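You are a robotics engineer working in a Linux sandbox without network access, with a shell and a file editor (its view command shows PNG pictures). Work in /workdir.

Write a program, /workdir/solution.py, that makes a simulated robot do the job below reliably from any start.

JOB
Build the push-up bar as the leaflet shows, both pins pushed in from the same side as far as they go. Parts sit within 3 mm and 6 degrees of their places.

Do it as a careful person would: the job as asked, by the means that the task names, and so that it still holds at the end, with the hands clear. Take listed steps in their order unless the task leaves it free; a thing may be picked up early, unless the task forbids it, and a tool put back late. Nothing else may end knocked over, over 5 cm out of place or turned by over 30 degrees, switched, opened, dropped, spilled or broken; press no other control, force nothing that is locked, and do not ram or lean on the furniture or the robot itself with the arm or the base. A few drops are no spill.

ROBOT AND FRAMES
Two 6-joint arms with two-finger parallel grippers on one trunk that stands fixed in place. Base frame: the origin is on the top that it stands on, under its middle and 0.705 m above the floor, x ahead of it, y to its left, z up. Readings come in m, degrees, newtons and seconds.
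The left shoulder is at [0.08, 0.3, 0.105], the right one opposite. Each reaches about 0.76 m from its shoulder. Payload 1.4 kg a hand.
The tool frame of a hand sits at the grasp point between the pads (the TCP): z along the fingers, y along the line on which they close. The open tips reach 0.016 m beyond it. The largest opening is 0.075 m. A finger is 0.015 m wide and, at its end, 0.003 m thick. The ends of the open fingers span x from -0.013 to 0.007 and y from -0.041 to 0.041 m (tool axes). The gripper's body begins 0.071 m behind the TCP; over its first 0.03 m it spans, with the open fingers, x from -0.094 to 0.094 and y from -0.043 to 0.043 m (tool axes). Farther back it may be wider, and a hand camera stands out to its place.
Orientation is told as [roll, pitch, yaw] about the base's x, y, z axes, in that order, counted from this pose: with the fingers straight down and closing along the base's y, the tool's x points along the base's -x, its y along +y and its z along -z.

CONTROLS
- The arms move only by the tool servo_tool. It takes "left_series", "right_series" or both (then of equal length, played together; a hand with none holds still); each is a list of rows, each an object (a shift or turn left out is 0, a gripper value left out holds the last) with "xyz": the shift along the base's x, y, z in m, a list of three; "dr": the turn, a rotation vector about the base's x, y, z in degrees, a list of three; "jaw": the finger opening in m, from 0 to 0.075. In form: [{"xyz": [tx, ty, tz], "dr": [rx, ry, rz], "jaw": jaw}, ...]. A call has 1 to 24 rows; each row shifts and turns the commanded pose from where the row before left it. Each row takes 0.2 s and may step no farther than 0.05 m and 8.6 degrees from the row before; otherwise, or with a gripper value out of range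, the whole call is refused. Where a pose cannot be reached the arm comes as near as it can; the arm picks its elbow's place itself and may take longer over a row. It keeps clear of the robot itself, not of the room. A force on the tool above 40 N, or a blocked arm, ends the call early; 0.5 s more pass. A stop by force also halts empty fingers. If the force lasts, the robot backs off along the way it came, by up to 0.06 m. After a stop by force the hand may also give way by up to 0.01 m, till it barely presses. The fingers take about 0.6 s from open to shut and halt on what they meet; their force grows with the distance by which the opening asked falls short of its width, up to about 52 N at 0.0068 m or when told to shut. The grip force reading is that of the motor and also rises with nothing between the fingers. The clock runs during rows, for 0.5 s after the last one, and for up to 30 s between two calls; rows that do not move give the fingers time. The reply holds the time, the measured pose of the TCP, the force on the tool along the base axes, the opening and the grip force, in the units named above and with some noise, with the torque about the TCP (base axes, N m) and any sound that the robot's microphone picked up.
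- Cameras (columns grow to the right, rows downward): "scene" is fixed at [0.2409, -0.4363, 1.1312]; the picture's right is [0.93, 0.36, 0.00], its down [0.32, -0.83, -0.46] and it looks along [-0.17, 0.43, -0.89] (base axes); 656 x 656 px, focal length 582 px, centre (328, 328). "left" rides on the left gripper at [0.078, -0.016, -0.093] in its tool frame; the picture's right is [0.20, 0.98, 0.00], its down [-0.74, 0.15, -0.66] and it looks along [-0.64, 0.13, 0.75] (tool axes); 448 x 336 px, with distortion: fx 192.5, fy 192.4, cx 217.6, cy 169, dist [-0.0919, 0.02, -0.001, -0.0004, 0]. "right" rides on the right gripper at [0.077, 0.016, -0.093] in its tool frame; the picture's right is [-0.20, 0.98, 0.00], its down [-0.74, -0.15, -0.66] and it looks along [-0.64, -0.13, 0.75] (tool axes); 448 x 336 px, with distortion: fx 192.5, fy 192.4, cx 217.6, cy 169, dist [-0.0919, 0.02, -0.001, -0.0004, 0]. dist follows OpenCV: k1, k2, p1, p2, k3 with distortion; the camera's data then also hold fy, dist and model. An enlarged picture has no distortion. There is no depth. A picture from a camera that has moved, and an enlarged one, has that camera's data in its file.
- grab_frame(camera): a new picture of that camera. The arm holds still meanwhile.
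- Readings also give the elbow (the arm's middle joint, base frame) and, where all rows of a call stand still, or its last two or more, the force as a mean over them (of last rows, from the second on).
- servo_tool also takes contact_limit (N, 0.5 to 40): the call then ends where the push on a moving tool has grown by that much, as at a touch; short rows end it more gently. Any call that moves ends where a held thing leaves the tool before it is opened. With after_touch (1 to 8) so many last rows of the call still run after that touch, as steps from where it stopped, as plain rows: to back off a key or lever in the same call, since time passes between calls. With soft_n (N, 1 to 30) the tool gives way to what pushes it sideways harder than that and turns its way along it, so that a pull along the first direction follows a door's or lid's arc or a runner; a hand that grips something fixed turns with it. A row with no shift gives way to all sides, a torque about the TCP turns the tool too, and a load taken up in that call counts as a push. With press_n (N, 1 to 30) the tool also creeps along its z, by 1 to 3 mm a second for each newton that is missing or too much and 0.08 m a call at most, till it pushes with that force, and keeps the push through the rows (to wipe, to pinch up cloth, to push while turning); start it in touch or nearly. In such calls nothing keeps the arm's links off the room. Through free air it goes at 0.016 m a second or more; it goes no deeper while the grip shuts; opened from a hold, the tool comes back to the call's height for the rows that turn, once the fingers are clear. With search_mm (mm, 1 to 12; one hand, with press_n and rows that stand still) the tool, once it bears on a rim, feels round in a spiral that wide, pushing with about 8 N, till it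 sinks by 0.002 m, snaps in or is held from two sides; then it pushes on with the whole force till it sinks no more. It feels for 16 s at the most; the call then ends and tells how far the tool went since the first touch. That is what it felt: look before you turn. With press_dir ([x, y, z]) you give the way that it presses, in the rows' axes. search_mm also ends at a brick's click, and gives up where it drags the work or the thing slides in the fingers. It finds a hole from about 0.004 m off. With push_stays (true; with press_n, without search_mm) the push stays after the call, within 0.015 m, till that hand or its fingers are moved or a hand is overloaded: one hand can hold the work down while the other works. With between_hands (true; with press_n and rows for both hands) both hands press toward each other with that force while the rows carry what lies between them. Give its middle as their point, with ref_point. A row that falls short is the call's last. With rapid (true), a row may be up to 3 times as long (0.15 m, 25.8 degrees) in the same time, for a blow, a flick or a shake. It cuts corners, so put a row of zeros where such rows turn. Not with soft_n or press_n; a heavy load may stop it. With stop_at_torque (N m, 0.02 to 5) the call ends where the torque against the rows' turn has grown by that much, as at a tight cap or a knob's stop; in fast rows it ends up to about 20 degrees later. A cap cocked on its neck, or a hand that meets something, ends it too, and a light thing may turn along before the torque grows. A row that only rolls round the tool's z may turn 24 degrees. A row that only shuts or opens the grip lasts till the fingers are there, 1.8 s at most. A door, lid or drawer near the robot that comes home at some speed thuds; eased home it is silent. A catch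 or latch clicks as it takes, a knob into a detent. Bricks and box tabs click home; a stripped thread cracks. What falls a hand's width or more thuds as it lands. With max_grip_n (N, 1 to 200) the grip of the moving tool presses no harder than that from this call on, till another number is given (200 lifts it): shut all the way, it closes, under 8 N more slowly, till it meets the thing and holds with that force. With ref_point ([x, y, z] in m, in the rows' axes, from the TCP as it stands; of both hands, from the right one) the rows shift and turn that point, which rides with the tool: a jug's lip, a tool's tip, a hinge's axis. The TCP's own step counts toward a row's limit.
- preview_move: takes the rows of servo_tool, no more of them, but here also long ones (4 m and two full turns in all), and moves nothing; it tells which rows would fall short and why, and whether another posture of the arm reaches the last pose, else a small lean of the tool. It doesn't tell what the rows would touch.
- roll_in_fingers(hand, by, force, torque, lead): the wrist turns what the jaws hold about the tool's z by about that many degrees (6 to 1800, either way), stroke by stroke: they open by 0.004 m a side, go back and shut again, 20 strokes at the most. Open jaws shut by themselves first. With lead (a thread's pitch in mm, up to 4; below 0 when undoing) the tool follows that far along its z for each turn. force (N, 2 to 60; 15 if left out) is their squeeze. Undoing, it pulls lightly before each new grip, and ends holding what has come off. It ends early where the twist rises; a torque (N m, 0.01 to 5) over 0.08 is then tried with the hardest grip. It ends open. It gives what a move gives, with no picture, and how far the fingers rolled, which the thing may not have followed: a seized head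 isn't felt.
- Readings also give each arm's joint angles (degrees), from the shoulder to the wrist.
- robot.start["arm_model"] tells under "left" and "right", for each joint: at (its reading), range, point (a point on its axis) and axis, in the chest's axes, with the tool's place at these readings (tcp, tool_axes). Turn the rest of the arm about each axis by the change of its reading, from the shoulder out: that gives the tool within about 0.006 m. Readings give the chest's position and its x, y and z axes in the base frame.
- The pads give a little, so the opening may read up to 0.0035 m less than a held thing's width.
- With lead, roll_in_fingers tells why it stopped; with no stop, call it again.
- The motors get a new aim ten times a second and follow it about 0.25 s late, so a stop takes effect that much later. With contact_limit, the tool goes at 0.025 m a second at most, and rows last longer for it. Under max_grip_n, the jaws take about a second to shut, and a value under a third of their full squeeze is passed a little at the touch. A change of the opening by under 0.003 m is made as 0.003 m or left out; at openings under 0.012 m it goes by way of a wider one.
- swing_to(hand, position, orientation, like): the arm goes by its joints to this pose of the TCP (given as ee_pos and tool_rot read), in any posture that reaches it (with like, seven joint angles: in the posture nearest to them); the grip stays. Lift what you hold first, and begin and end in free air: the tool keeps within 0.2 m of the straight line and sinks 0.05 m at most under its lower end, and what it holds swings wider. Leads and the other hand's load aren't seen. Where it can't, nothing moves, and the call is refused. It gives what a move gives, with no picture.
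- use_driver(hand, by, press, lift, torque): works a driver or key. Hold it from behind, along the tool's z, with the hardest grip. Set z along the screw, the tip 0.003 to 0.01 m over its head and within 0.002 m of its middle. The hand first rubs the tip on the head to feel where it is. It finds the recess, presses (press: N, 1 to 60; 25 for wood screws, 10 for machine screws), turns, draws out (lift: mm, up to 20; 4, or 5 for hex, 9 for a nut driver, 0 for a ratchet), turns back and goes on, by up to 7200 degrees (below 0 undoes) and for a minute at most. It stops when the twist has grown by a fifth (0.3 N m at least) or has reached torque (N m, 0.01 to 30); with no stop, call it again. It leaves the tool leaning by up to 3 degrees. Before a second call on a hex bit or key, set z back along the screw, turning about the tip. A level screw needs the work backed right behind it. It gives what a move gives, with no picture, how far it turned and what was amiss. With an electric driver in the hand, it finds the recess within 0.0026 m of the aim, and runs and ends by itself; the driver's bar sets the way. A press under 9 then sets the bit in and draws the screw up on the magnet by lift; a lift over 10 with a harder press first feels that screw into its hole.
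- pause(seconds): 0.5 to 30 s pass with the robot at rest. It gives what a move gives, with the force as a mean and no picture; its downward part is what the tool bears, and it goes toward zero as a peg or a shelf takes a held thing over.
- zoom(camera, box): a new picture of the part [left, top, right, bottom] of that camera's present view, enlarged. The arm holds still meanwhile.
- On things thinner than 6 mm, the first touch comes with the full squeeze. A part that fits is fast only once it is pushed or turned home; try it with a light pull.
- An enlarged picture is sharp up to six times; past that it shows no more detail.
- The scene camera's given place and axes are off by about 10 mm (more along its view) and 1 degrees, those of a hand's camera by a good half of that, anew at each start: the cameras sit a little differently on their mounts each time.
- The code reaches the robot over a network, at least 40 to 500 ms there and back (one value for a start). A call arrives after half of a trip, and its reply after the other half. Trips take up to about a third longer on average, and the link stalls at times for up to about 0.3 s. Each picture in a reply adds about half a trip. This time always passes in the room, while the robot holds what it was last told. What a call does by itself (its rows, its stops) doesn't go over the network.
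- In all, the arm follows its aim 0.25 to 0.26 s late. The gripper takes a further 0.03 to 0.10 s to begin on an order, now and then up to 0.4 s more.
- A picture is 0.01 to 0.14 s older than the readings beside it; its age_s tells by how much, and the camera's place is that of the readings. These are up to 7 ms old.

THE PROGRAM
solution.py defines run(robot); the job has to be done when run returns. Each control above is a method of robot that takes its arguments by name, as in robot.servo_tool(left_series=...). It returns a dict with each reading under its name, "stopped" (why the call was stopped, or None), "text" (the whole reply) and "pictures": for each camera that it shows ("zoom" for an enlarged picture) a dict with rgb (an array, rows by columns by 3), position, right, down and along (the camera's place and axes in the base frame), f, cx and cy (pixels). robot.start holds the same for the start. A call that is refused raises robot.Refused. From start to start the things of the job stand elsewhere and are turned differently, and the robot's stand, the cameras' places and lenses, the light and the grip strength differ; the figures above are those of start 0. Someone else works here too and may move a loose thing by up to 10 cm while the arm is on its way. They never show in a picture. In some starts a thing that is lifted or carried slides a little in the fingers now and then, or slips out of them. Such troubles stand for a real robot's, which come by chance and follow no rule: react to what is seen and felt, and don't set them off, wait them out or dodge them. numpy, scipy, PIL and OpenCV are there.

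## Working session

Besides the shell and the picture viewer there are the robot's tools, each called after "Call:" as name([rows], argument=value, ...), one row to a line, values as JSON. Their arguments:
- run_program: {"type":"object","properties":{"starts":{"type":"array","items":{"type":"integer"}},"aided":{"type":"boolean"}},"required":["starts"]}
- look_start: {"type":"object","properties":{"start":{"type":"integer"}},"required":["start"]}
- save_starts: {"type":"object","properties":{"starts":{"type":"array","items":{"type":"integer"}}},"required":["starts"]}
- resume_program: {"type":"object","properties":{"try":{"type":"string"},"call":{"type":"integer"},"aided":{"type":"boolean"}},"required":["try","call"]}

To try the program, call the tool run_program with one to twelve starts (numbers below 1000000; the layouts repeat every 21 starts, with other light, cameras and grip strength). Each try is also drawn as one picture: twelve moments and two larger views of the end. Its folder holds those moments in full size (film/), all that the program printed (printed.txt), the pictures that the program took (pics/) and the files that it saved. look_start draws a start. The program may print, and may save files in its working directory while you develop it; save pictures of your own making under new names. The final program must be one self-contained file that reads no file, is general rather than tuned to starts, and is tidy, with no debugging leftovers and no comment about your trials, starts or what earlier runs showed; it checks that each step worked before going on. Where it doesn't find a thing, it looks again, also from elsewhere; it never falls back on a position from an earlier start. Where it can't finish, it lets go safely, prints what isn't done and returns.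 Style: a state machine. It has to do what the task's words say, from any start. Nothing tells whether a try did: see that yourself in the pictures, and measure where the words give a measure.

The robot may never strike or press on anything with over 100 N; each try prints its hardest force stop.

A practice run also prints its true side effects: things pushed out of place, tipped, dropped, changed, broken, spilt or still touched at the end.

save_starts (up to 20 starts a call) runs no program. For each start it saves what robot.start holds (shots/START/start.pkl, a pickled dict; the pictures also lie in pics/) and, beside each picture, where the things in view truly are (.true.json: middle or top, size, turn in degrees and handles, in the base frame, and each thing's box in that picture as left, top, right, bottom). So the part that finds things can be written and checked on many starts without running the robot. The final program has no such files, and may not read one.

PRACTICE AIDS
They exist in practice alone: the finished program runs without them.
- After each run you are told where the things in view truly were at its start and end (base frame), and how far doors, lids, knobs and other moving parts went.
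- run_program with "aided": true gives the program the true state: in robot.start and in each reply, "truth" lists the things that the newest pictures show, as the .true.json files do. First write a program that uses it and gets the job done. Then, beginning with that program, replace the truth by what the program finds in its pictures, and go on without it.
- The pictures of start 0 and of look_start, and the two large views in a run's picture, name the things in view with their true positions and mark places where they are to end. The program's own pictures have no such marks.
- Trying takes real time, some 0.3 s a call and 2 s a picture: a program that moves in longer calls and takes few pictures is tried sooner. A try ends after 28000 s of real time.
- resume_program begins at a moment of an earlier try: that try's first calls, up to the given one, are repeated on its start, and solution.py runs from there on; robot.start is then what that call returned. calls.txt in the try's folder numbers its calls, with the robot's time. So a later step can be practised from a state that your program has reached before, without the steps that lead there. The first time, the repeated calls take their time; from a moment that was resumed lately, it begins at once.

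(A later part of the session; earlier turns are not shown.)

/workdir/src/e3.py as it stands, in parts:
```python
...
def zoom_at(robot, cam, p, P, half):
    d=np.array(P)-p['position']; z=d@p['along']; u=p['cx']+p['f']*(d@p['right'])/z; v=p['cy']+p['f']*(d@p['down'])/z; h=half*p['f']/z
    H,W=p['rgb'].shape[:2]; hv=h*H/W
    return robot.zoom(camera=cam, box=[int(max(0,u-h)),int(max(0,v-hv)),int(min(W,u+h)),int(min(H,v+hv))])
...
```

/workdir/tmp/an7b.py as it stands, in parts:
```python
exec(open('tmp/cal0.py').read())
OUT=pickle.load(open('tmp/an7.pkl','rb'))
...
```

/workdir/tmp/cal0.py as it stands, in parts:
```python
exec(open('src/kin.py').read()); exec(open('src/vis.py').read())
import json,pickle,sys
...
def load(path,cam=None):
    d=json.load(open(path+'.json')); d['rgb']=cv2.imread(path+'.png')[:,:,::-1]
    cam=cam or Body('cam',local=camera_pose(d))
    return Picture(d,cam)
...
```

View /workdir/tmp/a.png

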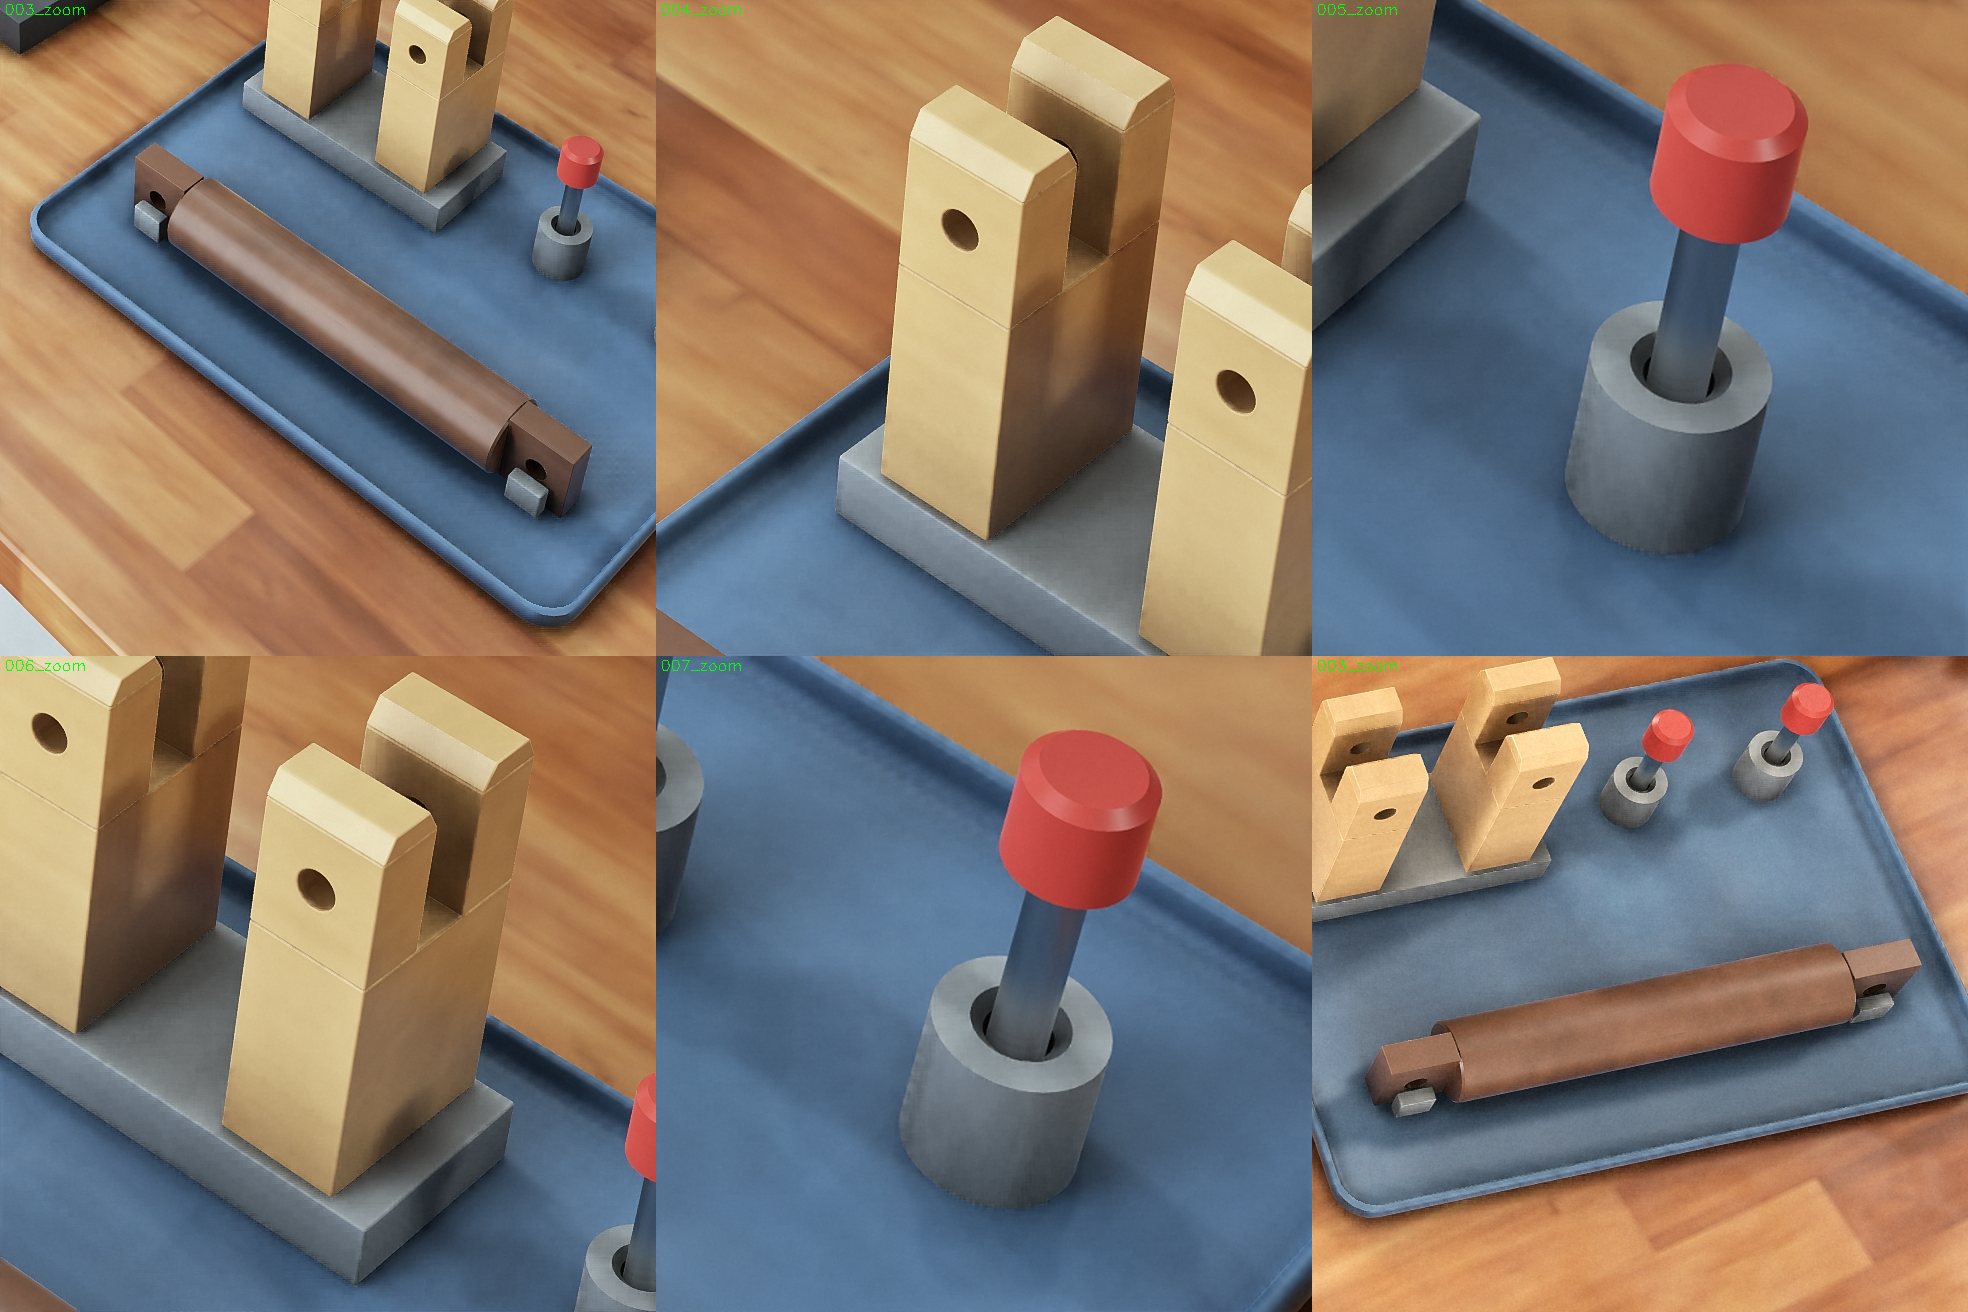

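```bash
cd /workdir; mkdir -p old; cp src/*.py old/; cp -r src old/src_v0
python - <<'EOF'
import re
# keep the old analysis scripts working on the old sources
for f in ('tmp/cal0.py','tmp/reach.py'):
    s=open(f).read().replace("src/kin.py","old/kin.py").replace("src/vis.py","old/vis.py"); open(f,'w').write(s)
EOF
rm src/e1.py src/e2.py src/e3.py
cat > src/head.py <<'EOF'
"""Builds the push-up bar: two uprights into the sole, the grip bar into their forks,
then both locking pins from one side.

Every thing has a model whose edges are fitted to the pictures of the scene camera and the
hand cameras. A planner picks grasps that the arm can reach both where a part lies and where
it belongs. The state machine at the end of the file works through the leaflet's steps.
"""
import enum
import itertools
import math
from dataclasses import dataclass, field

import cv2
import numpy as np
from scipy.spatial import ConvexHull
from scipy.spatial.transform import Rotation


class Setback(Exception):
    """A step has not gone as planned."""

EOF
cat > src/kin.py <<'EOF'

# ---------------------------------------------------------------- geometry

EX, EY, EZ = np.eye(3)


def unit(v):
    v = np.asarray(v, float)
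    return v / np.linalg.norm(v)


def rot(vector):
    """Rotation matrix of a rotation vector in radians."""
    return cv2.Rodrigues(np.array(vector, float).reshape(3, 1))[0]


def turn(axis, degrees):
    return rot(axis * math.radians(degrees))


def rotvec(matrix):
    return Rotation.from_matrix(matrix).as_rotvec()


def pose(position=(0, 0, 0), rotation=None):
    out = np.eye(4)
    out[:3, 3] = position
    if rotation is not None:
        out[:3, :3] = rotation
    return out


def inv(t):
    return pose(-t[:3, :3].T @ t[:3, 3], t[:3, :3].T)


def apply(t, points):
    return np.asarray(points, float) @ t[:3, :3].T + t[:3, 3]


def shifted(t, shift):
    return pose(t[:3, 3] + shift, t[:3, :3])


def nudged(t, twist):
    """A pose moved by a shift and a turn in its own axes."""
    return t @ pose(twist[:3], rot(twist[3:]))


def twist_to(a, b):
    step = inv(a) @ b
    return np.r_[step[:3, 3], rotvec(step[:3, :3])]


def gap(a, b):
    """Distance in m and angle in degrees between two poses."""
    twist = twist_to(a, b)
    return np.linalg.norm(twist[:3]), math.degrees(np.linalg.norm(twist[3:]))


def between(a, b, share):
    return nudged(a, share * twist_to(a, b))


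def spread(mm, degrees):
    """Covariance of a pose from its standard deviations, one or three of each kind."""
    return np.diag(np.r_[np.ones(3) * mm / 1000, np.ones(3) * np.radians(degrees)] ** 2 + 1e-12)


# -------------------------------------------------------------- kinematics

TOOL_DOWN = np.diag([-1.0, 1.0, -1.0])
JOINT_LOW = np.array([-148.0, -88, 2, -88, 2, -118])
JOINT_HIGH = np.array([173.0, 118, 175, 88, 178, 118])
UPPER_ARM, FOREARM, FOREARM_RISE, WRIST_LINK = 0.264, 0.245, 0.06, 0.074
SHOULDER_OUT, SHOULDER_UP = 0.02, 0.105
WRIST_TO_TCP = np.array([0.044, 0.0, 0.1662])
SIDE = {"left": 1.0, "right": -1.0}


def arm_foot(hand):
    return np.array([0.06, 0.3 * SIDE[hand], 0.0])


def links(hand, q):
    """Poses of the foot, the upper arm, the forearm, the wrist link and the tool."""
    s = SIDE[hand]
    foot = pose(arm_foot(hand), turn(EZ, -s * q[0]))
    upper = foot @ pose([SHOULDER_OUT, 0, SHOULDER_UP], turn(EY, q[1]))
    fore = upper @ pose([0, 0, UPPER_ARM], turn(EY, q[2] - 90))
    wrist = fore @ pose([FOREARM, 0, FOREARM_RISE], turn(EY, q[3] - 90))
    roll = turn(EX, s * (q[4] - 90)) @ turn(EZ, s * q[5]) @ TOOL_DOWN
    return foot, upper, fore, wrist, wrist @ pose(roll @ WRIST_TO_TCP - WRIST_LINK * EZ, roll)


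def forward(hand, q):
    return links(hand, q)[-1]


def inverse(hand, tool):
    """Joint angles for a tool pose (elbow up), or None beyond the arm's length."""
    s = SIDE[hand]
    wrist = tool[:3, 3] - tool[:3, :3] @ WRIST_TO_TCP - arm_foot(hand)
    bearing = math.degrees(math.atan2(wrist[1], wrist[0]))
    r = turn(EZ, -bearing) @ tool[:3, :3] @ TOOL_DOWN
    pitch = math.atan2(r[0, 2], r[2, 2])
    roll = -math.asin(max(-1.0, min(1.0, r[1, 2])))
    spin = math.atan2(r[1, 0], r[1, 1])
    out = math.hypot(wrist[0], wrist[1]) + WRIST_LINK * math.sin(pitch) - SHOULDER_OUT
    up = wrist[2] + WRIST_LINK * math.cos(pitch) - SHOULDER_UP
    lower = math.hypot(FOREARM, FOREARM_RISE)
    cosine = (out * out + up * up - UPPER_ARM ** 2 - lower ** 2) / (2 * UPPER_ARM * lower)
    if abs(cosine) >= 1:
        return None
    bend = math.acos(cosine)
    q2 = math.atan2(out, up) - math.atan2(lower * math.sin(bend), UPPER_ARM + lower * cosine)
    q3 = bend + math.atan2(FOREARM_RISE, FOREARM)
    q4 = pitch - q2 - q3 + math.pi
    return np.array([-s * bearing, *np.degrees([q2, q3, q4]),
                     90 + s * math.degrees(roll), s * math.degrees(spin)])


def joint_margin(q):
    """Degrees left to the nearest joint stop, or to a stretched elbow."""
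    if q is None:
        return -90.0
    return float(min((q - JOINT_LOW).min(), (JOINT_HIGH - q).min(), (q[2] - 20) / 2))


def read_tool(reply, hand):
    rotation = Rotation.from_euler("xyz", reply[hand + "_tool_rot"], degrees=True).as_matrix()
    return pose(reply[hand + "_ee_pos"], rotation @ TOOL_DOWN)

EOF
cat > src/shapes.py <<'EOF'

# ------------------------------------------------------------------ shapes

def rectangle(length, width):
    return np.array([[-1, -1], [1, -1], [1, 1], [-1, 1]]) * [length / 2, width / 2]


def circle(radius, count=20):
    angles = np.arange(count) * 2 * math.pi / count
    return radius * np.c_[np.cos(angles), np.sin(angles)]


def rounded(length, width, radius, count=4):
    angles = np.linspace(0, math.pi / 2, count + 1)
    centres = rectangle(length - 2 * radius, width - 2 * radius)
    return np.vstack([c + radius * np.c_[np.cos(angles + k), np.sin(angles + k)]
                      for k, c in zip(np.radians([180, 270, 0, 90]), centres)])


def level(outline, z):
    return np.c_[outline, np.full(len(outline), z)]


def corners(xs, ys, zs):
    return np.array(list(itertools.product(xs, ys, zs)), float)


def rod(a, b, radius):
    """Corners of an eight-sided rod from a to b."""
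    across = np.linalg.svd([np.subtract(b, a)])[2][1:]
    return np.vstack([end + circle(radius * 1.05, 8) @ across for end in (a, b)])


class Shape:
    """Edges that can show in a picture, and convex solids that hide or block other things.
    An edge marked as smooth shows only where it is part of the silhouette."""

    def __init__(self, margin=-0.0002):
        self.margin = margin
        self.edges, self.solids, self.hulls = np.zeros((0, 13)), [], []

    def edge(self, a, b, face1, face2, smooth=False):
        self.edges = np.vstack([self.edges, [*a, *b, *face1, *face2, smooth]])

    def solid(self, points):
        planes = ConvexHull(points).equations
        self.solids.append(planes[np.unique(planes.round(6), axis=0, return_index=True)[1]])
        self.hulls.append(np.array(points, float))
        return self

    def prism(self, outline, low, high, frame=np.eye(4), caps=(0, 1), smooth=False):
        """The edges of an anticlockwise outline in the frame's x-y plane, drawn out along its z."""
        ring = [apply(frame, level(outline, z)) for z in (low, high)]
        axis = frame[:3, 2]
        sides = [unit(np.cross(b - a, axis)) for a, b in zip(ring[0], np.roll(ring[0], -1, 0))]
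        for i, side in enumerate(sides):
            self.edge(ring[0][i], ring[1][i], sides[i - 1], side, smooth)
            for cap in caps:
                after = ring[cap][(i + 1) % len(sides)]
                self.edge(ring[cap][i], after, side, axis * (2 * cap - 1), smooth)
        return self

    def block(self, size, low, high, at=(0, 0), caps=(0, 1)):
        outline = rectangle(*size) + at
        self.prism(outline, low, high, caps=caps)
        return self.solid(np.vstack([level(outline, low), level(outline, high)]))

    def lathe(self, profile, frame=np.eye(4), rims=None, count=36):
        """A convex profile of (radius, z), from low to high, turned about the frame's z."""
        rings = [apply(frame, level(circle(r, count), z)) for r, z in profile]
        steps = np.diff([(0, profile[0][1]), *profile, (0, profile[-1][1])], axis=0)
        outward = circle(1, 2 * count)[1::2]
        faces = [level(dz * outward, -dr) @ frame[:3, :3].T / math.hypot(dr, dz) for dr, dz in steps]
        for k, ring in enumerate(rings):
            for i in range(count):
                self.edge(ring[i], ring[(i + 1) % count], faces[k][i], faces[k + 1][i],
                          rims is not None and k not in rims)
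                if k:
                    self.edge(rings[k - 1][i], ring[i], faces[k][i - 1], faces[k][i], True)
        return self.solid(np.vstack([ring[::2] for ring in rings]))

    def loft(self, sections):
        """The silhouette of a body through four-cornered sections; the first is its tip."""
        for k, (a, b) in enumerate(zip(sections, sections[1:])):
            middle, faces = (a.mean(0) + b.mean(0)) / 2, []
            for i, j in zip(range(4), (1, 2, 3, 0)):
                face = unit(np.cross(a[j] - b[i], b[j] - a[i]))
                faces.append(face * np.sign(face @ ((a[i] + a[j] + b[i] + b[j]) / 4 - middle)))
            for i in range(4):
                self.edge(a[i], b[i], faces[i - 1], faces[i], True)
                if k == 0:
                    self.edge(a[i], a[(i + 1) % 4], faces[i], EZ, True)
            self.solid(np.vstack([a, b]))
        return self

    def opening(self, outline, frame):
        """The rim of a hole in the face whose outward normal is the frame's z."""
        ring = apply(frame, level(outline, 0))
        for a, b in zip(ring, np.roll(ring, -1, 0)):
            self.edge(a, b, frame[:3, 2], frame[:3, 2])
        return self


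class Body:
    """A thing or camera, placed relative to its parent (none: the base frame)."""

    def __init__(self, name, shape=None, local=None, parent=None):
        self.name, self.shape, self.parent = name, shape, parent
        self.local = np.eye(4) if local is None else local

    @property
    def pose(self):
        return self.local if self.parent is None else self.parent.pose @ self.local

    def place(self, where, parent=None):
        self.parent = parent
        self.local = where if parent is None else inv(parent.pose) @ where

    def chain(self):
        return [self] + (self.parent.chain() if self.parent else [])

    def cloud(self):
        return apply(self.pose, np.vstack(self.shape.hulls))


class Solids:
    """The solids of some bodies as they stand, in the base frame."""

    def __init__(self, bodies):
        self.planes, self.owners, balls = [], [], []
        for body in bodies:
            where = body.pose
            for planes, hull in zip(body.shape.solids, body.shape.hulls):
                normals = planes[:, :3] @ where[:3, :3].T
                self.planes.append(np.c_[normals, planes[:, 3] - normals @ where[:3, 3]])
                self.owners.append(body)
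                middle = hull.mean(0)
                balls.append([*apply(where, middle), np.linalg.norm(hull - middle, axis=1).max()])
        self.balls, self.stack = np.array(balls), np.vstack(self.planes)
        self.firsts = np.cumsum([0] + [len(planes) for planes in self.planes[:-1]])

    def distance(self, points):
        """At least how far each point is from the nearest solid."""
        heights = self.stack[:, :3] @ points.T + self.stack[:, 3:]
        return np.maximum.reduceat(heights, self.firsts).min(0)

    def hide(self, camera, points, owner=None):
        """Which points of the owner lie behind or in a solid, seen from the camera."""
        eye, hidden = camera.pose[:3, 3], np.zeros(len(points), bool)
        rays, centres = points - eye, self.balls[:, :3] - eye
        lengths, along = np.maximum((rays * rays).sum(1), 1e-12), centres @ rays.T
        share = np.clip(along / lengths, 0, 1)
        apart = (centres * centres).sum(1)[:, None] - 2 * share * along + share * share * lengths
        close = apart < (self.balls[:, 3:] + 0.005) ** 2
        for k in np.flatnonzero(close.any(1)):
            near, planes, body = np.flatnonzero(close[k] & ~hidden), self.planes[k], self.owners[k]
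            if body is not camera and len(near):
                margin = -0.0002 if body is owner else body.shape.margin
                height = planes[:, :3] @ eye + planes[:, 3] - margin
                slope = rays[near] @ planes[:, :3].T
                cut = -height / np.where(np.abs(slope) < 1e-12, 1e-12, slope)
                enter = np.where(slope < -1e-12, cut, 0).max(1)
                leave = np.where(slope >= -1e-12, cut, 1).min(1)
                hidden[near] = np.maximum(enter, 0) < np.minimum(leave, 1)
        return hidden


# ------------------------------------------------------- things of the job

ALONG_X = pose(rotation=np.array([EY, EZ, EX]).T)
SOLE_HEIGHT, SOCKET_X, TENON = 0.024, 0.105, 0.016
UPRIGHT_HALF, UPRIGHT_TOP, HOLE_Z = 0.025, 0.1, 0.078
BAR_RADIUS, PIN_RADIUS, PIN_HEAD, PIN_SHAFT = 0.018, 0.009, 0.017, 0.057
TRAY_FLOOR = 0.004


def facing_y(side, y, x, z):
    return pose([x, side * y, z], turn(EX, -90 * side))


def sole_shape():
    """Origin in the middle of the top face."""
    shape = Shape().block((0.27, 0.1), -SOLE_HEIGHT, 0)
    for end in (-1, 1):
        shape.opening(rectangle(0.021, 0.031), pose([end * SOCKET_X, 0, 0]))
    return shape


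def upright_shape():
    """Origin in the middle of the shoulder, the slot along x."""
    half, xs = 0.0249, (-0.0149, 0.0149)
    cheek = [(half, 0.0942), (0.0221, 0.0998), (0.011, 0.0998), (0.0075, 0.0942), (0.0075, 0.0602)]
    outline = np.array([(-half, 0), (half, 0), *cheek, *[(-y, z) for y, z in cheek[::-1]]])
    shape = Shape().prism(outline, *xs, ALONG_X).solid(corners(xs, (-half, half), (0, 0.0602)))
    for side in (-1, 1):
        section = cheek[:4] + [(0.0075, 0.05), (half, 0.05)]
        shape.solid([[x, side * y, z] for x in xs for y, z in section])
        shape.opening(circle(0.0048), facing_y(side, half, 0, HOLE_Z))
    return shape.block((0.0198, 0.0298), -TENON, 0, caps=(0,))


def bar_shape():
    """Origin in the middle, the length along x, the holes along y."""
    shape = Shape().lathe([(0.0179, -0.0886), (0.0179, 0.0886)], ALONG_X)
    for end in (-1, 1):
        shape.block((0.031, 0.0135), -BAR_RADIUS, BAR_RADIUS, at=(end * 0.1045, 0))
        for side in (-1, 1):
            shape.opening(circle(0.0053), facing_y(side, 0.00675, end * SOCKET_X, 0))
    return shape


def pin_shape():
    """Origin under the head, the shaft along -z."""
    head = [(PIN_RADIUS, 0), (PIN_RADIUS, PIN_HEAD - 0.002), (PIN_RADIUS - 0.002, PIN_HEAD)]
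    return Shape().lathe(head).lathe([(0.004, -PIN_SHAFT), (0.004, 0)], rims=(0,))


def tray_shape():
    """Origin on the table under the middle; with the rack, the pin holders and the bar's clips."""
    shape = Shape().prism(rounded(0.301, 0.22, 0.0215), 0.002, 0.011, smooth=True)
    shape.block((0.12, 0.054), TRAY_FLOOR, 0.02, at=(-0.07, 0.055))
    shape.solid(corners((-0.14, 0.14), (-0.1, 0.1), (0, TRAY_FLOOR)))
    for x in (-0.105, -0.035):
        shape.opening(rectangle(0.022, 0.032), pose([x, 0.055, 0.02]))
    for x in (0.04, 0.105):
        shape.lathe([(0.012, TRAY_FLOOR), (0.012, 0.028)], pose([x, 0.055, 0]))
        shape.opening(circle(0.0068), pose([x, 0.055, 0.028]))
    for s in (-1, 1):
        shape.solid(corners((-0.135, 0.135), (s * 0.105, s * 0.109), (0.003, 0.01)))
        shape.solid(corners((s * 0.145, s * 0.149), (-0.095, 0.095), (0.003, 0.01)))
        for y in (-0.0655, -0.0445):
            shape.solid(corners((s * 0.097, s * 0.113), (y - 0.003, y + 0.003), (TRAY_FLOOR, 0.018)))
    return shape


# ----------------------------------------------------------- robot's shape

def stand_shape():
    """The arms' base plates and the camera pole, in the base frame."""
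    shape = Shape(margin=0.003)
    for hand in SIDE:
        plate = rounded(0.07, 0.2, 0.007, 1) + arm_foot(hand)[:2]
        shape.prism(plate, 0, 0.002, smooth=True)
    shape.solid(rod((0, 0, 0), (0, 0, 0.045), 0.052)).solid(rod((0, 0, 0), (0, 0, 0.1), 0.036))
    return shape.solid(rod((0, 0, 0), (0, 0, 0.8), 0.021)).solid(rod((0, 0, 0.7), (0, 0, 0.85), 0.06))


def link_shapes():
    """Foot, upper arm, forearm and wrist link, each in the frame that links() gives."""
    sets = [
        [rod((0, 0, 0.003), (0, 0, 0.07), 0.038), rod((0.02, -0.04, 0.105), (0.02, 0.04, 0.105), 0.04)],
        [corners((-0.035, 0.035), (-0.04, 0.04), (0, UPPER_ARM + 0.04))],
        [corners((-0.04, 0.07), (-0.045, 0.045), (-0.03, 0.09)),
         corners((0.05, FOREARM + 0.03), (-0.033, 0.033), (0.03, 0.09))],
        [corners((-0.03, 0.035), (-0.035, 0.035), (-0.06, 0.03)),
         rod((0.03, 0, -WRIST_LINK), (0.085, 0, -WRIST_LINK), 0.03)],
    ]
    shapes = [Shape(margin=0.012) for _ in sets]
    for shape, solids in zip(shapes, sets):
        for points in solids:
            shape.solid(points)
    return shapes


def palm_shape():
    shape = Shape(margin=0.005).solid(corners((-0.094, 0.012), (-0.043, 0.043), (-0.09, -0.06)))
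    shape.solid(rod((-0.044, 0, -0.085), (-0.044, 0, -0.18), 0.03))
    return shape.solid(rod((-0.02, 0, -0.125), (0.06, 0, -0.12), 0.008))


def finger_sections(side):
    """Cross sections of a finger from its tip back, with its pad in the plane y = 0."""
    table = [(0.016, 0.0057, -0.0047, 0.0029, 0.0026), (0.0, 0.0068, -0.0184, 0.0047, 0.006),
             (-0.02, 0.0085, -0.0316, 0.0087, 0.0118), (-0.04, 0.0089, -0.0453, 0.0168, 0.02),
             (-0.052, 0.01, -0.092, 0.028, 0.028), (-0.07, 0.01, -0.092, 0.032, 0.032)]
    return np.array([[(front, 0, z), (front, side * thick, z), (back, side * stout, z), (back, 0, z)]
                     for z, front, back, thick, stout in table])


def finger_shape(side):
    sections = finger_sections(side)
    shape = Shape(margin=0.002).loft(sections[:4])
    return shape.solid(np.vstack(sections[3:5])).solid(np.vstack(sections[4:]))

EOF
cat > src/vis.py <<'EOF'

# ---------------------------------------------------------------- pictures

FAINT = 3.0


def camera_pose(data):
    axes = np.array([data["right"], data["down"], data["along"]], float).T
    return pose(data["position"], Rotation.from_matrix(axes).as_matrix())


def project(camera, f, centre, points):
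    """Pixels and depths of points in the base frame."""
    local = apply(inv(camera.pose), points)
    depth = np.maximum(local[..., 2], 1e-3)
    return local[..., :2] * (f / depth[..., None]) + centre, local[..., 2]


class Picture:
    def __init__(self, data, camera):
        self.camera, self.rgb = camera, np.asarray(data["rgb"])
        self.f, self.centre = data["f"], np.array([data["cx"], data["cy"]]) - 0.5
        self.size = np.array(self.rgb.shape[1::-1])
        self.tone = cv2.GaussianBlur(np.sqrt(self.rgb.astype(np.float32) + 12) * 20, (0, 0), 0.8)
        self.fields = {}

    def project(self, points):
        return project(self.camera, self.f, self.centre, points)

    def shows(self, points, solids, owner=None):
        pixels, depth = self.project(points)
        shown = ((pixels > 3) & (pixels < self.size - 4)).all(-1) & (depth > 0.02)
        if shown.any():
            shown[shown] = ~solids.hide(self.camera, points[shown], owner)
        return shown

    def sample(self, pixels):
        pixels = pixels.astype(np.float32)
        return cv2.remap(self.tone, pixels[..., 0], pixels[..., 1], cv2.INTER_LINEAR,
                         borderMode=cv2.BORDER_REPLICATE)

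    def outline(self, body, solids, spacing=5.0):
        """Points along the visible edges of a body, and their directions, in its own frame."""
        edges, where = body.shape.edges, body.pose
        sight = apply(inv(where), self.camera.pose[:3, 3]) - (edges[:, :3] + edges[:, 3:6]) / 2
        sight /= np.linalg.norm(sight, axis=1)[:, None]
        one, two = (edges[:, 6:9] * sight).sum(1), (edges[:, 9:12] * sight).sum(1)
        edges = edges[np.where(edges[:, 12] > 0, one * two < 0, np.maximum(one, two) > 0.08)]
        a, b = edges[:, :3], edges[:, 3:6]
        lengths = np.linalg.norm(self.project(apply(where, b))[0] - self.project(apply(where, a))[0], axis=1)
        counts = np.diff(np.round(np.r_[0, np.cumsum(np.minimum(lengths, 3000) / spacing)])).astype(int)
        which = np.repeat(np.arange(len(edges)), counts)
        share = (np.arange(len(which)) - np.repeat(np.cumsum(counts) - counts, counts) + 0.5) / counts[which]
        points, ways = a[which] + share[:, None] * (b - a)[which], (b - a)[which]
        keep = self.shows(apply(where, points), solids, body)
        return points[keep], ways[keep] / np.linalg.norm(ways[keep], axis=1)[:, None]

    def normals(self, body, points, ways):
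        where = body.pose
        pixels = self.project(apply(where, points))[0]
        along = self.project(apply(where, points + 1e-4 * ways))[0] - pixels
        along /= np.maximum(np.linalg.norm(along, axis=1), 1e-9)[:, None]
        return pixels, np.c_[-along[:, 1], along[:, 0]]

    def edges_near(self, pixels, normals, reach):
        """For each pixel, the offset along its normal to the likeliest edge, and its contrast."""
        span, pitch = math.ceil(reach) + 2, 0.5 if reach < 8 else 1.0
        steps = np.arange(-span, span + 0.1, pitch)
        line = pixels[:, None] + steps[None, :, None] * normals[:, None]
        side = 1.5 * np.c_[normals[:, 1], -normals[:, 0]][:, None]
        profile = (self.sample(line) + self.sample(line + side) + self.sample(line - side)) / 3
        slope = np.linalg.norm(profile[:, 2:] - profile[:, :-2], axis=2) / (2 * pitch)
        left, mid, right, steps = slope[:, :-2], slope[:, 1:-1], slope[:, 2:], steps[2:-2]
        score = ((mid >= left) & (mid > right)) * mid / (mid + 12) * np.exp(-(steps / reach) ** 2)
        row, best = np.arange(len(pixels)), score.argmax(1)
        left, mid, right = left[row, best], mid[row, best], right[row, best]
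        fine = np.clip(0.5 * (right - left) / np.maximum(2 * mid - left - right, 1e-6), -1, 1)
        return steps[best] + pitch * fine, np.where(score[row, best] > 0, mid, 0)

    def field(self, shrink):
        """Direction (as a doubled angle) and strength of the edges, in a smaller picture."""
        if shrink not in self.fields:
            small = cv2.resize(self.tone, None, fx=1 / shrink, fy=1 / shrink, interpolation=cv2.INTER_AREA)
            small = cv2.GaussianBlur(small, (0, 0), 0.7)
            gx, gy = cv2.Scharr(small, -1, 1, 0) / 32, cv2.Scharr(small, -1, 0, 1) / 32
            xx, yy, xy = (gx * gx).sum(2), (gy * gy).sum(2), (gx * gy).sum(2)
            power = xx + yy + 1e-6
            scale = np.sqrt(power) / (np.sqrt(power) + 12) / power
            self.fields[shrink] = np.dstack([xx - yy, 2 * xy]) * scale[..., None]
        return self.fields[shrink]

    def best_shift(self, bodies, solids, reach, shrink=None):
        """The shift in pixels that lays the bodies' edges best on the picture's, and its score."""
        shrink = shrink or max(1, round(reach / 16))
        found = [self.normals(body, *self.outline(body, solids, 3 * shrink)) for body in bodies]
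        pixels, normals = (np.vstack(part) for part in zip(*found))
        if len(pixels) < 8:
            return np.zeros(2), 0.0
        span = math.ceil(reach / shrink)
        field = np.pad(self.field(shrink), ((span + 1, span + 1), (span + 1, span + 1), (0, 0)))
        cells = np.round((pixels + 0.5) / shrink - 0.5).astype(int) + 1
        doubled = np.c_[normals[:, 0] ** 2 - normals[:, 1] ** 2, 2 * normals[:, 0] * normals[:, 1]]
        votes = np.zeros((2 * span + 1,) * 2)
        for (u, v), direction in zip(cells, doubled):
            votes += field[v:v + 2 * span + 1, u:u + 2 * span + 1] @ direction
        grid = np.arange(-span, span + 1)
        votes *= (1 - 0.1 * (grid[:, None] ** 2 + grid[None] ** 2) / span ** 2) / len(cells)
        v, u = np.unravel_index(votes.argmax(), votes.shape)
        return np.array([grid[u], grid[v]]) * shrink, float(votes[v, u])


def fit(pictures, bodies, free, blockers, reaches=(12, 8, 6, 4, 3, 2, 2), priors=None, spacing=5.0):
    """Moves the free bodies until the edges of the bodies lie on edges of the pictures.
    free maps a body to its covariance about its prior pose; the new covariances are returned."""
    order = list(free)
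    priors = priors or {body: body.local for body in order}
    stiffness = np.zeros((6 * len(order),) * 2)
    for k, body in enumerate(order):
        stiffness[6 * k:6 * k + 6, 6 * k:6 * k + 6] = np.linalg.inv(free[body])
    for round_, reach in enumerate(reaches):
        if round_ % 2 == 0:
            solids = Solids(blockers)
            samples = [(p, body, *p.outline(body, solids, spacing)) for p in pictures for body in bodies]
        matches = []
        for picture, body, points, ways in samples:
            if len(points):
                pixels, normals = picture.normals(body, points, ways)
                offset, contrast = picture.edges_near(pixels, normals, reach)
                weight = (contrast > FAINT) * contrast / (contrast + 10)
                matches.append((picture, body, points, pixels + offset[:, None] * normals, normals, weight))
        for _ in range(2):
            off = np.concatenate([twist_to(priors[body], body.local) for body in order])
            matrix, pull = stiffness.copy(), -stiffness @ off
            for picture, body, points, targets, normals, weight in matches:
                rows, miss = sensitivity(picture, body, points, targets, normals, order)
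                trust = weight / (1 + (miss / (0.3 * reach)) ** 2) ** 2 / (0.6 * reach) ** 2
                matrix += rows.T @ (rows * trust[:, None])
                pull += rows.T @ (miss * trust)
            for body, step in zip(order, np.linalg.solve(matrix, pull).reshape(-1, 6)):
                body.local = nudged(body.local, step)
    covariance = np.linalg.inv(matrix)
    return {body: covariance[6 * k:6 * k + 6, 6 * k:6 * k + 6] for k, body in enumerate(order)}


def sensitivity(picture, body, points, targets, normals, order):
    """How edge points move along their normals as the free bodies move, and how far they miss."""
    world = apply(body.pose, points)
    pixels, depth = picture.project(world)
    grade = np.c_[normals * picture.f, -((pixels - picture.centre) * normals).sum(1)]
    grade = (grade / np.maximum(depth, 0.01)[:, None]) @ picture.camera.pose[:3, :3].T
    rows = np.zeros((len(world), 6 * len(order)))
    for sign, chain in ((1, body.chain()), (-1, picture.camera.chain())):
        for link in chain:
            if link in order:
                k, where = 6 * order.index(link), link.pose
                rows[:, k:k + 3] += sign * grade @ where[:3, :3]
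                rows[:, k + 3:k + 6] += sign * np.cross(world - where[:3, 3], grade) @ where[:3, :3]
    return rows, ((targets - pixels) * normals).sum(1)


def support(pictures, bodies, blockers):
    """The share of the bodies' visible edge points that lie on an edge, and their number."""
    solids, good, total = Solids(blockers), 0.0, 0
    for picture, body in itertools.product(pictures, bodies):
        points, ways = picture.outline(body, solids)
        if len(points):
            offset, contrast = picture.edges_near(*picture.normals(body, points, ways), 3)
            good += (np.exp(-(offset / 1.3) ** 4) * np.clip(contrast / 3 - 0.7, 0, 1)).sum()
            total += len(points)
    return good / max(total, 1), total

EOF
cat > src/arm.py <<'EOF'

# -------------------------------------------------------------------- arms

class Drift:
    """Learns how the true tool pose departs from the read one. A Kalman filter holds offsets of
    the joints, of the foot and of the tool, and a rest that fades as the posture changes."""

    def __init__(self, hand):
        self.hand, self.q, self.mean = hand, None, np.zeros(24)
        self.rest = spread(2.0, 0.45)
        sizes = [np.radians([1, 1.3, 1.3, 2, 2, 2]) ** 2, np.diag(spread(4, 0.6)),
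                 np.diag(spread(3.5, 0.6)), np.diag(self.rest)]
        self.covariance = np.diag(np.concatenate(sizes))

    def basis(self, q):
        foot, upper, fore, wrist, tool = links(self.hand, q)
        pivot = apply(tool, -WRIST_TO_TCP)
        axes = [EZ, upper[:3, 1], fore[:3, 1], wrist[:3, 1], wrist[:3, 0], tool[:3, 2], EX, EY, EZ]
        points = [link[:3, 3] for link in (foot, upper, fore, wrist)] + [pivot] * 2 + [foot[:3, 3]] * 3
        back = tool[:3, :3].T
        turns = np.vstack([back @ np.cross(axes, tool[:3, 3] - points).T, back @ np.transpose(axes)])
        return np.hstack([turns, np.vstack([back, np.zeros((3, 3))]), np.eye(6), np.eye(6)]
                         )[:, [*range(6), 9, 10, 11, 6, 7, 8, *range(12, 24)]]

    def state_at(self, q):
        keep = np.ones(24)
        if self.q is not None:
            keep[18:] = math.exp(-np.sum((q - self.q) ** 2) / 45 ** 2)
        covariance = self.covariance * np.outer(keep, keep)
        covariance[18:, 18:] += (1 - keep[-1] ** 2) * self.rest + spread(0.6, 0.15)
        return self.mean * keep, covariance

    def error(self, q):
        return self.basis(q) @ self.state_at(q)[0]

    def doubt(self, q):
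        basis = self.basis(q)
        return basis @ self.state_at(q)[1] @ basis.T

    def learn(self, q, error, doubt):
        """Takes in the error and its covariance as a fit has left them."""
        (mean, covariance), basis = self.state_at(q), self.basis(q)
        before = basis @ covariance @ basis.T
        gain = covariance @ basis.T @ np.linalg.inv(before)
        self.q, self.mean = q, mean + gain @ (error - basis @ mean)
        self.covariance = covariance - gain @ (before - doubt) @ gain.T


class Arm:
    """One arm with its hand and camera. Its joints stick until the command leads them by a
    friction band, so every move adds that lead, joint by joint, in the direction of travel."""

    def __init__(self, robot, hand):
        self.robot, self.hand, self.drift = robot, hand, Drift(hand)
        self.lens = robot.start["pictures"][hand]
        self.command = read_tool(robot.start, hand)
        self.mount = inv(self.command) @ camera_pose(self.lens)
        self.tool = Body("tool", palm_shape())
        box = Shape(margin=0.005).solid(corners((-0.014, 0.014), (-0.014, 0.014), (-0.028, 0)))
        self.camera = Body(hand, box, self.mount, self.tool)
        self.fingers = [Body("finger", finger_shape(side), parent=self.tool) for side in (-1, 1)]
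        self.links = [Body("link", shape) for shape in link_shapes()]
        self.bodies = [self.tool, self.camera, *self.fingers, *self.links]
        self.lead = np.outer([-1, 1], [0.4, 1.2, 0.9, 1.0, 0.8, 0.8])
        self.note(robot.start)

    def note(self, reply):
        self.reply, self.width = reply, reply[self.hand + "_grip_width"]
        for side, finger in zip((-1, 1), self.fingers):
            finger.local = pose([0, side * self.width / 2, 0])
        self.stands_at(read_tool(reply, self.hand))

    def stands_at(self, read):
        self.read, self.q = read, inverse(self.hand, read)
        self.tool.local = nudged(read, self.drift.error(self.q))
        for body, where in zip(self.links, links(self.hand, self.q)):
            body.local = where

    def learn(self, doubt):
        """Keeps what a fit has found out about the tool's true pose."""
        self.drift.learn(self.q, twist_to(self.read, self.tool.local), doubt)

    def joints_for(self, goal, rounds=3):
        """The joint readings at which the tool truly is at the goal, or None."""
        q = inverse(self.hand, goal)
        for _ in range(rounds):
            if q is not None:
                q = inverse(self.hand, goal @ inv(nudged(np.eye(4), self.drift.error(q))))
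        return q

    def lag(self):
        commanded = inverse(self.hand, self.command)
        return np.zeros(6) if commanded is None else commanded - self.q

    def play(self, commands, jaw=None, **options):
        """Sends commanded poses, one row each."""
        for first in range(0, len(commands), 24):
            rows = []
            for goal in commands[first:first + 24]:
                rows.append({"xyz": (goal[:3, 3] - self.command[:3, 3]).tolist(),
                             "dr": np.degrees(rotvec(goal[:3, :3] @ self.command[:3, :3].T)).tolist()})
                if jaw is not None:
                    rows[-1]["jaw"] = float(jaw)
                self.command = goal
            self.note(self.robot.servo_tool(**{self.hand + "_series": rows}, **options))
            if self.reply["stopped"] or "out of reach" in self.reply["text"]:
                self.command = self.read
                raise Setback("the %s arm was stopped: %s" % (self.hand, self.reply["text"]))

    def send(self, joints, **options):
        """Commands the given joint angles one after the other, then lets the arm come to rest."""
        commands, last = [], self.command
        for q in joints:
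            goal = forward(self.hand, np.clip(q, JOINT_LOW + 0.3, JOINT_HIGH - 0.3))
            distance, angle = gap(last, goal)
            count = max(1, math.ceil(max(distance / 0.048, angle / 8.3)))
            commands += [between(last, goal, (k + 1) / count) for k in range(count)]
            last = goal
        self.play(commands + [last] * 2, **options)

    def follow(self, path, free=True, **options):
        """Takes the joints through the given angles. Free moves teach the friction bands."""
        start, at, lag = self.q, self.q, self.lag()
        moving = np.abs(np.array(path) - start).max(0) > [0.025, 0.03, 0.03, 0.05, 0.07, 0.12]
        way, joints = np.zeros(6), []
        for q in path:
            way = np.where(moving & (np.abs(q - at) > 1e-3), np.sign(q - at), way)
            wanted = np.where(way == 0, lag, np.where(way > 0, self.lead[1], self.lead[0]))
            if not joints and np.abs(wanted - lag).max() > 0.3:
                joints.append(at + lag + 0.9 * (wanted - lag))
            lag, at = wanted, np.where(way != 0, q, at)
            joints.append(at + lag)
        self.send(joints, **options)
        if free:
            stuck = np.abs(self.q - start) < 0.03
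            for i, lag in enumerate(self.lag() + 0.06 * way * stuck):
                if way[i]:
                    side = int(way[i] > 0)
                    self.lead[side, i] += np.clip(lag - self.lead[side, i], -0.7, 0.7)

    def rock(self, swing=4.0):
        """Rocks every joint, to find the friction bands and where the command stands."""
        home, lags = self.q, []
        sense = np.where(JOINT_HIGH - home < home - JOINT_LOW, -1.0, 1.0)
        sense[1:3] = -1
        for share in (1, -0.1):
            now, goal = self.q + self.lag(), home + sense * swing * share
            self.send([now + (goal - now) * s for s in (0.3, 0.6, 0.85, 1.0)])
            lags.append(self.lag())
        self.command = forward(self.hand, self.q + (lags[1] - lags[0]) / 2)
        self.lead = np.outer([-1, 1], np.abs(lags[1] - lags[0]) / 2)

    def line(self, goal, speed=0.06, **options):
        """Straight move of the tool to a true pose."""
        start = self.tool.pose
        distance, angle = gap(start, goal)
        count = max(1, math.ceil(max(distance / (0.2 * speed), angle / (60 * speed))))
        shares = [(k + 1) / count for k in range(count)]
        if distance > 0.008:
            shares.insert(-1, 1 - 0.3 / count)
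        path = [self.joints_for(between(start, goal, share)) for share in shares]
        if any(q is None for q in path) or joint_margin(path[-1]) < 0.5:
            raise Setback("the %s arm cannot reach there" % self.hand)
        self.follow(path, **options)

    def settle(self, goal, within=0.0005, tries=4):
        for _ in range(tries):
            distance, angle = gap(self.tool.pose, goal)
            if distance < within and angle < 600 * within:
                break
            self.line(goal, speed=0.03)

    def grip(self, opening, **options):
        self.play([self.command], jaw=opening, **options)

EOF
cat > src/dev.py <<'EOF'

# ---------------------------------------------------------------- dev helpers
import pickle as _pickle, time as _time, traceback as _tb
np.set_printoptions(precision=2, suppress=True, linewidth=200)
class Rec:
    """records every call"""
    def __init__(self, robot):
        self._r = robot; self.start = robot.start; self.Refused = robot.Refused; self.log = [("start", {}, self._strip(robot.start))]
    def _strip(self, r):
        out = dict(r)
        out["pictures"] = {k: {a: b for a, b in p.items() if a != "rgb"} for k, p in r.get("pictures", {}).items()}
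        return out
    def __getattr__(self, name):
        if name.startswith('__'): raise AttributeError(name)
        def f(**kw):
            try:
                r = getattr(self._r, name)(**kw)
            except self.Refused as e:
                self.log.append((name, kw, {"refused": str(e)})); raise
            self.log.append((name, kw, self._strip(r)))
            return r
        return f
    def save(self):
        _pickle.dump(self.log, open("log.pkl", "wb"))
def truth(r, name):
    return [o for o in r["truth"] if o["name"] == name]
def tool_frame(yaw, lean=0.0, side=0.0):
    return turn(EZ, yaw) @ turn(EY, -lean) @ turn(EX, side) @ TOOL_DOWN
def mmdeg(t): return np.r_[t[:3]*1000, np.degrees(t[3:])]
def draw(p,bodies,blockers,k=1,spacing=4):
    im=cv2.resize(np.ascontiguousarray(p.rgb[:,:,::-1]),None,fx=k,fy=k,interpolation=cv2.INTER_CUBIC); so=Solids(blockers)
    for b in bodies:
        pts,ways=p.outline(b,so,spacing)
        if not len(pts): continue
        px,n=p.normals(b,pts,ways); off,c=p.edges_near(px,n,3)
        for (u,v),o,cc in zip(px,off,c):
            cv2.circle(im,(int(round(((u+.5)*k-.5)*16)),int(round(((v+.5)*k-.5)*16))),14,(0,255,0) if abs(o)<1.2 and cc>FAINT else (255,0,255),-1,cv2.LINE_AA,4)
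    return im
EOF
cat > src/e4.py <<'EOF'
def run(robot):
    robot = Rec(robot)
    try: go(robot)
    finally: robot.save()
def go(robot):
    L=Arm(robot,'left')
    L.line(pose(L.read[:3,3]+[0.01,0,0.06], tool_frame(0,14)))
    L.rock(); print('lead',L.lead[1])
    def swing(T):
        q=inverse('left',T); n=max(2,math.ceil(np.abs(q-L.q).max()/6.5))
        L.follow([L.q+s*(q-L.q) for s in [.3/n]+[(k+1)/n for k in range(n-1)]+[1-.3/n,1]])
    swing(pose([.35,.1,.17],tool_frame(-30,25)))
    rng=np.random.default_rng(1)
    for T in (pose([.3,.0,.13],tool_frame(-130,28)),pose([.2,-.15,.12],tool_frame(-50,20))):
        swing(T); print('swing',mmdeg(twist_to(T,L.read)),'lag',L.lag())
        for k in range(3):
            q=L.q; L.note(robot.pause(seconds=[.5,.5,3][k])); print('   creep',L.q-q)
        for k in range(7):
            G=nudged(T,rng.normal(size=6)*np.r_[[.0015]*3,[.01]*3]*(k>0)); out=[]
            for j in range(5):
                d,a=gap(G,L.read); out.append('%.2f/%.2f'%(d*1000,a))
                if d<.0003 and a<.25: break
                L.line(G,.03)
            print('  ',out,L.lead[0],L.lead[1])
        for k in range(4):
            G=shifted(L.read,[0,0,-.005]); L.line(G,.03); print('   down',(L.read[:3,3]-G[:3,3])*1000)
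    # what a stop does to the command
    G=shifted(L.read,[0,0,-.1]); print('before',L.read[:3,3]*1000,L.lag())
    try: L.line(G,.03,contact_limit=8)
    except Setback as e: print(e)
    print('after',L.read[:3,3]*1000)
    L.line(shifted(L.read,[0,0,.05])); print('up',L.read[:3,3]*1000,L.lag())
    c=L.command; L.rock(); print('lead',L.lead[1])
    print(robot.preview_move(left_series=[{'xyz':[0,0,0.01]}])['text'])
EOF
cat src/head.py src/kin.py src/shapes.py src/vis.py src/arm.py src/dev.py src/e4.py > solution.py; python -c "
import solution as s,pickle
class R: start=pickle.load(open('shots/0/start.pkl','rb'))
a=s.Arm(R,'left'); print(a.q, a.drift.doubt(a.q).diagonal()**.5)
import numpy as np
B=a.drift.basis(a.q)
for i in range(6):
    d=np.zeros(6); d[i]=.01; print(np.abs(np.abs(s.twist_to(a.read,s.forward('left',a.q+d))/np.radians(.01))-np.abs(B[:,i])).max())
for f in (s.sole_shape,s.upright_shape,s.bar_shape,s.pin_shape,s.tray_shape,s.stand_shape): print(f().edges.shape)
"
```

```text
[ 0.71 24.77 76.22 78.89 88.6   1.11] [0.01 0.01 0.01 0.04 0.05 0.04]
2.9576963010924384e-05
2.784214354791155e-05
1.9933492673734898e-05
2.094881595282594e-05
1.450369033180617e-05
3.839724003063893e-06
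(20, 13)
(84, 13)
(212, 13)
(288, 13)
(336, 13)
(48, 13)
```

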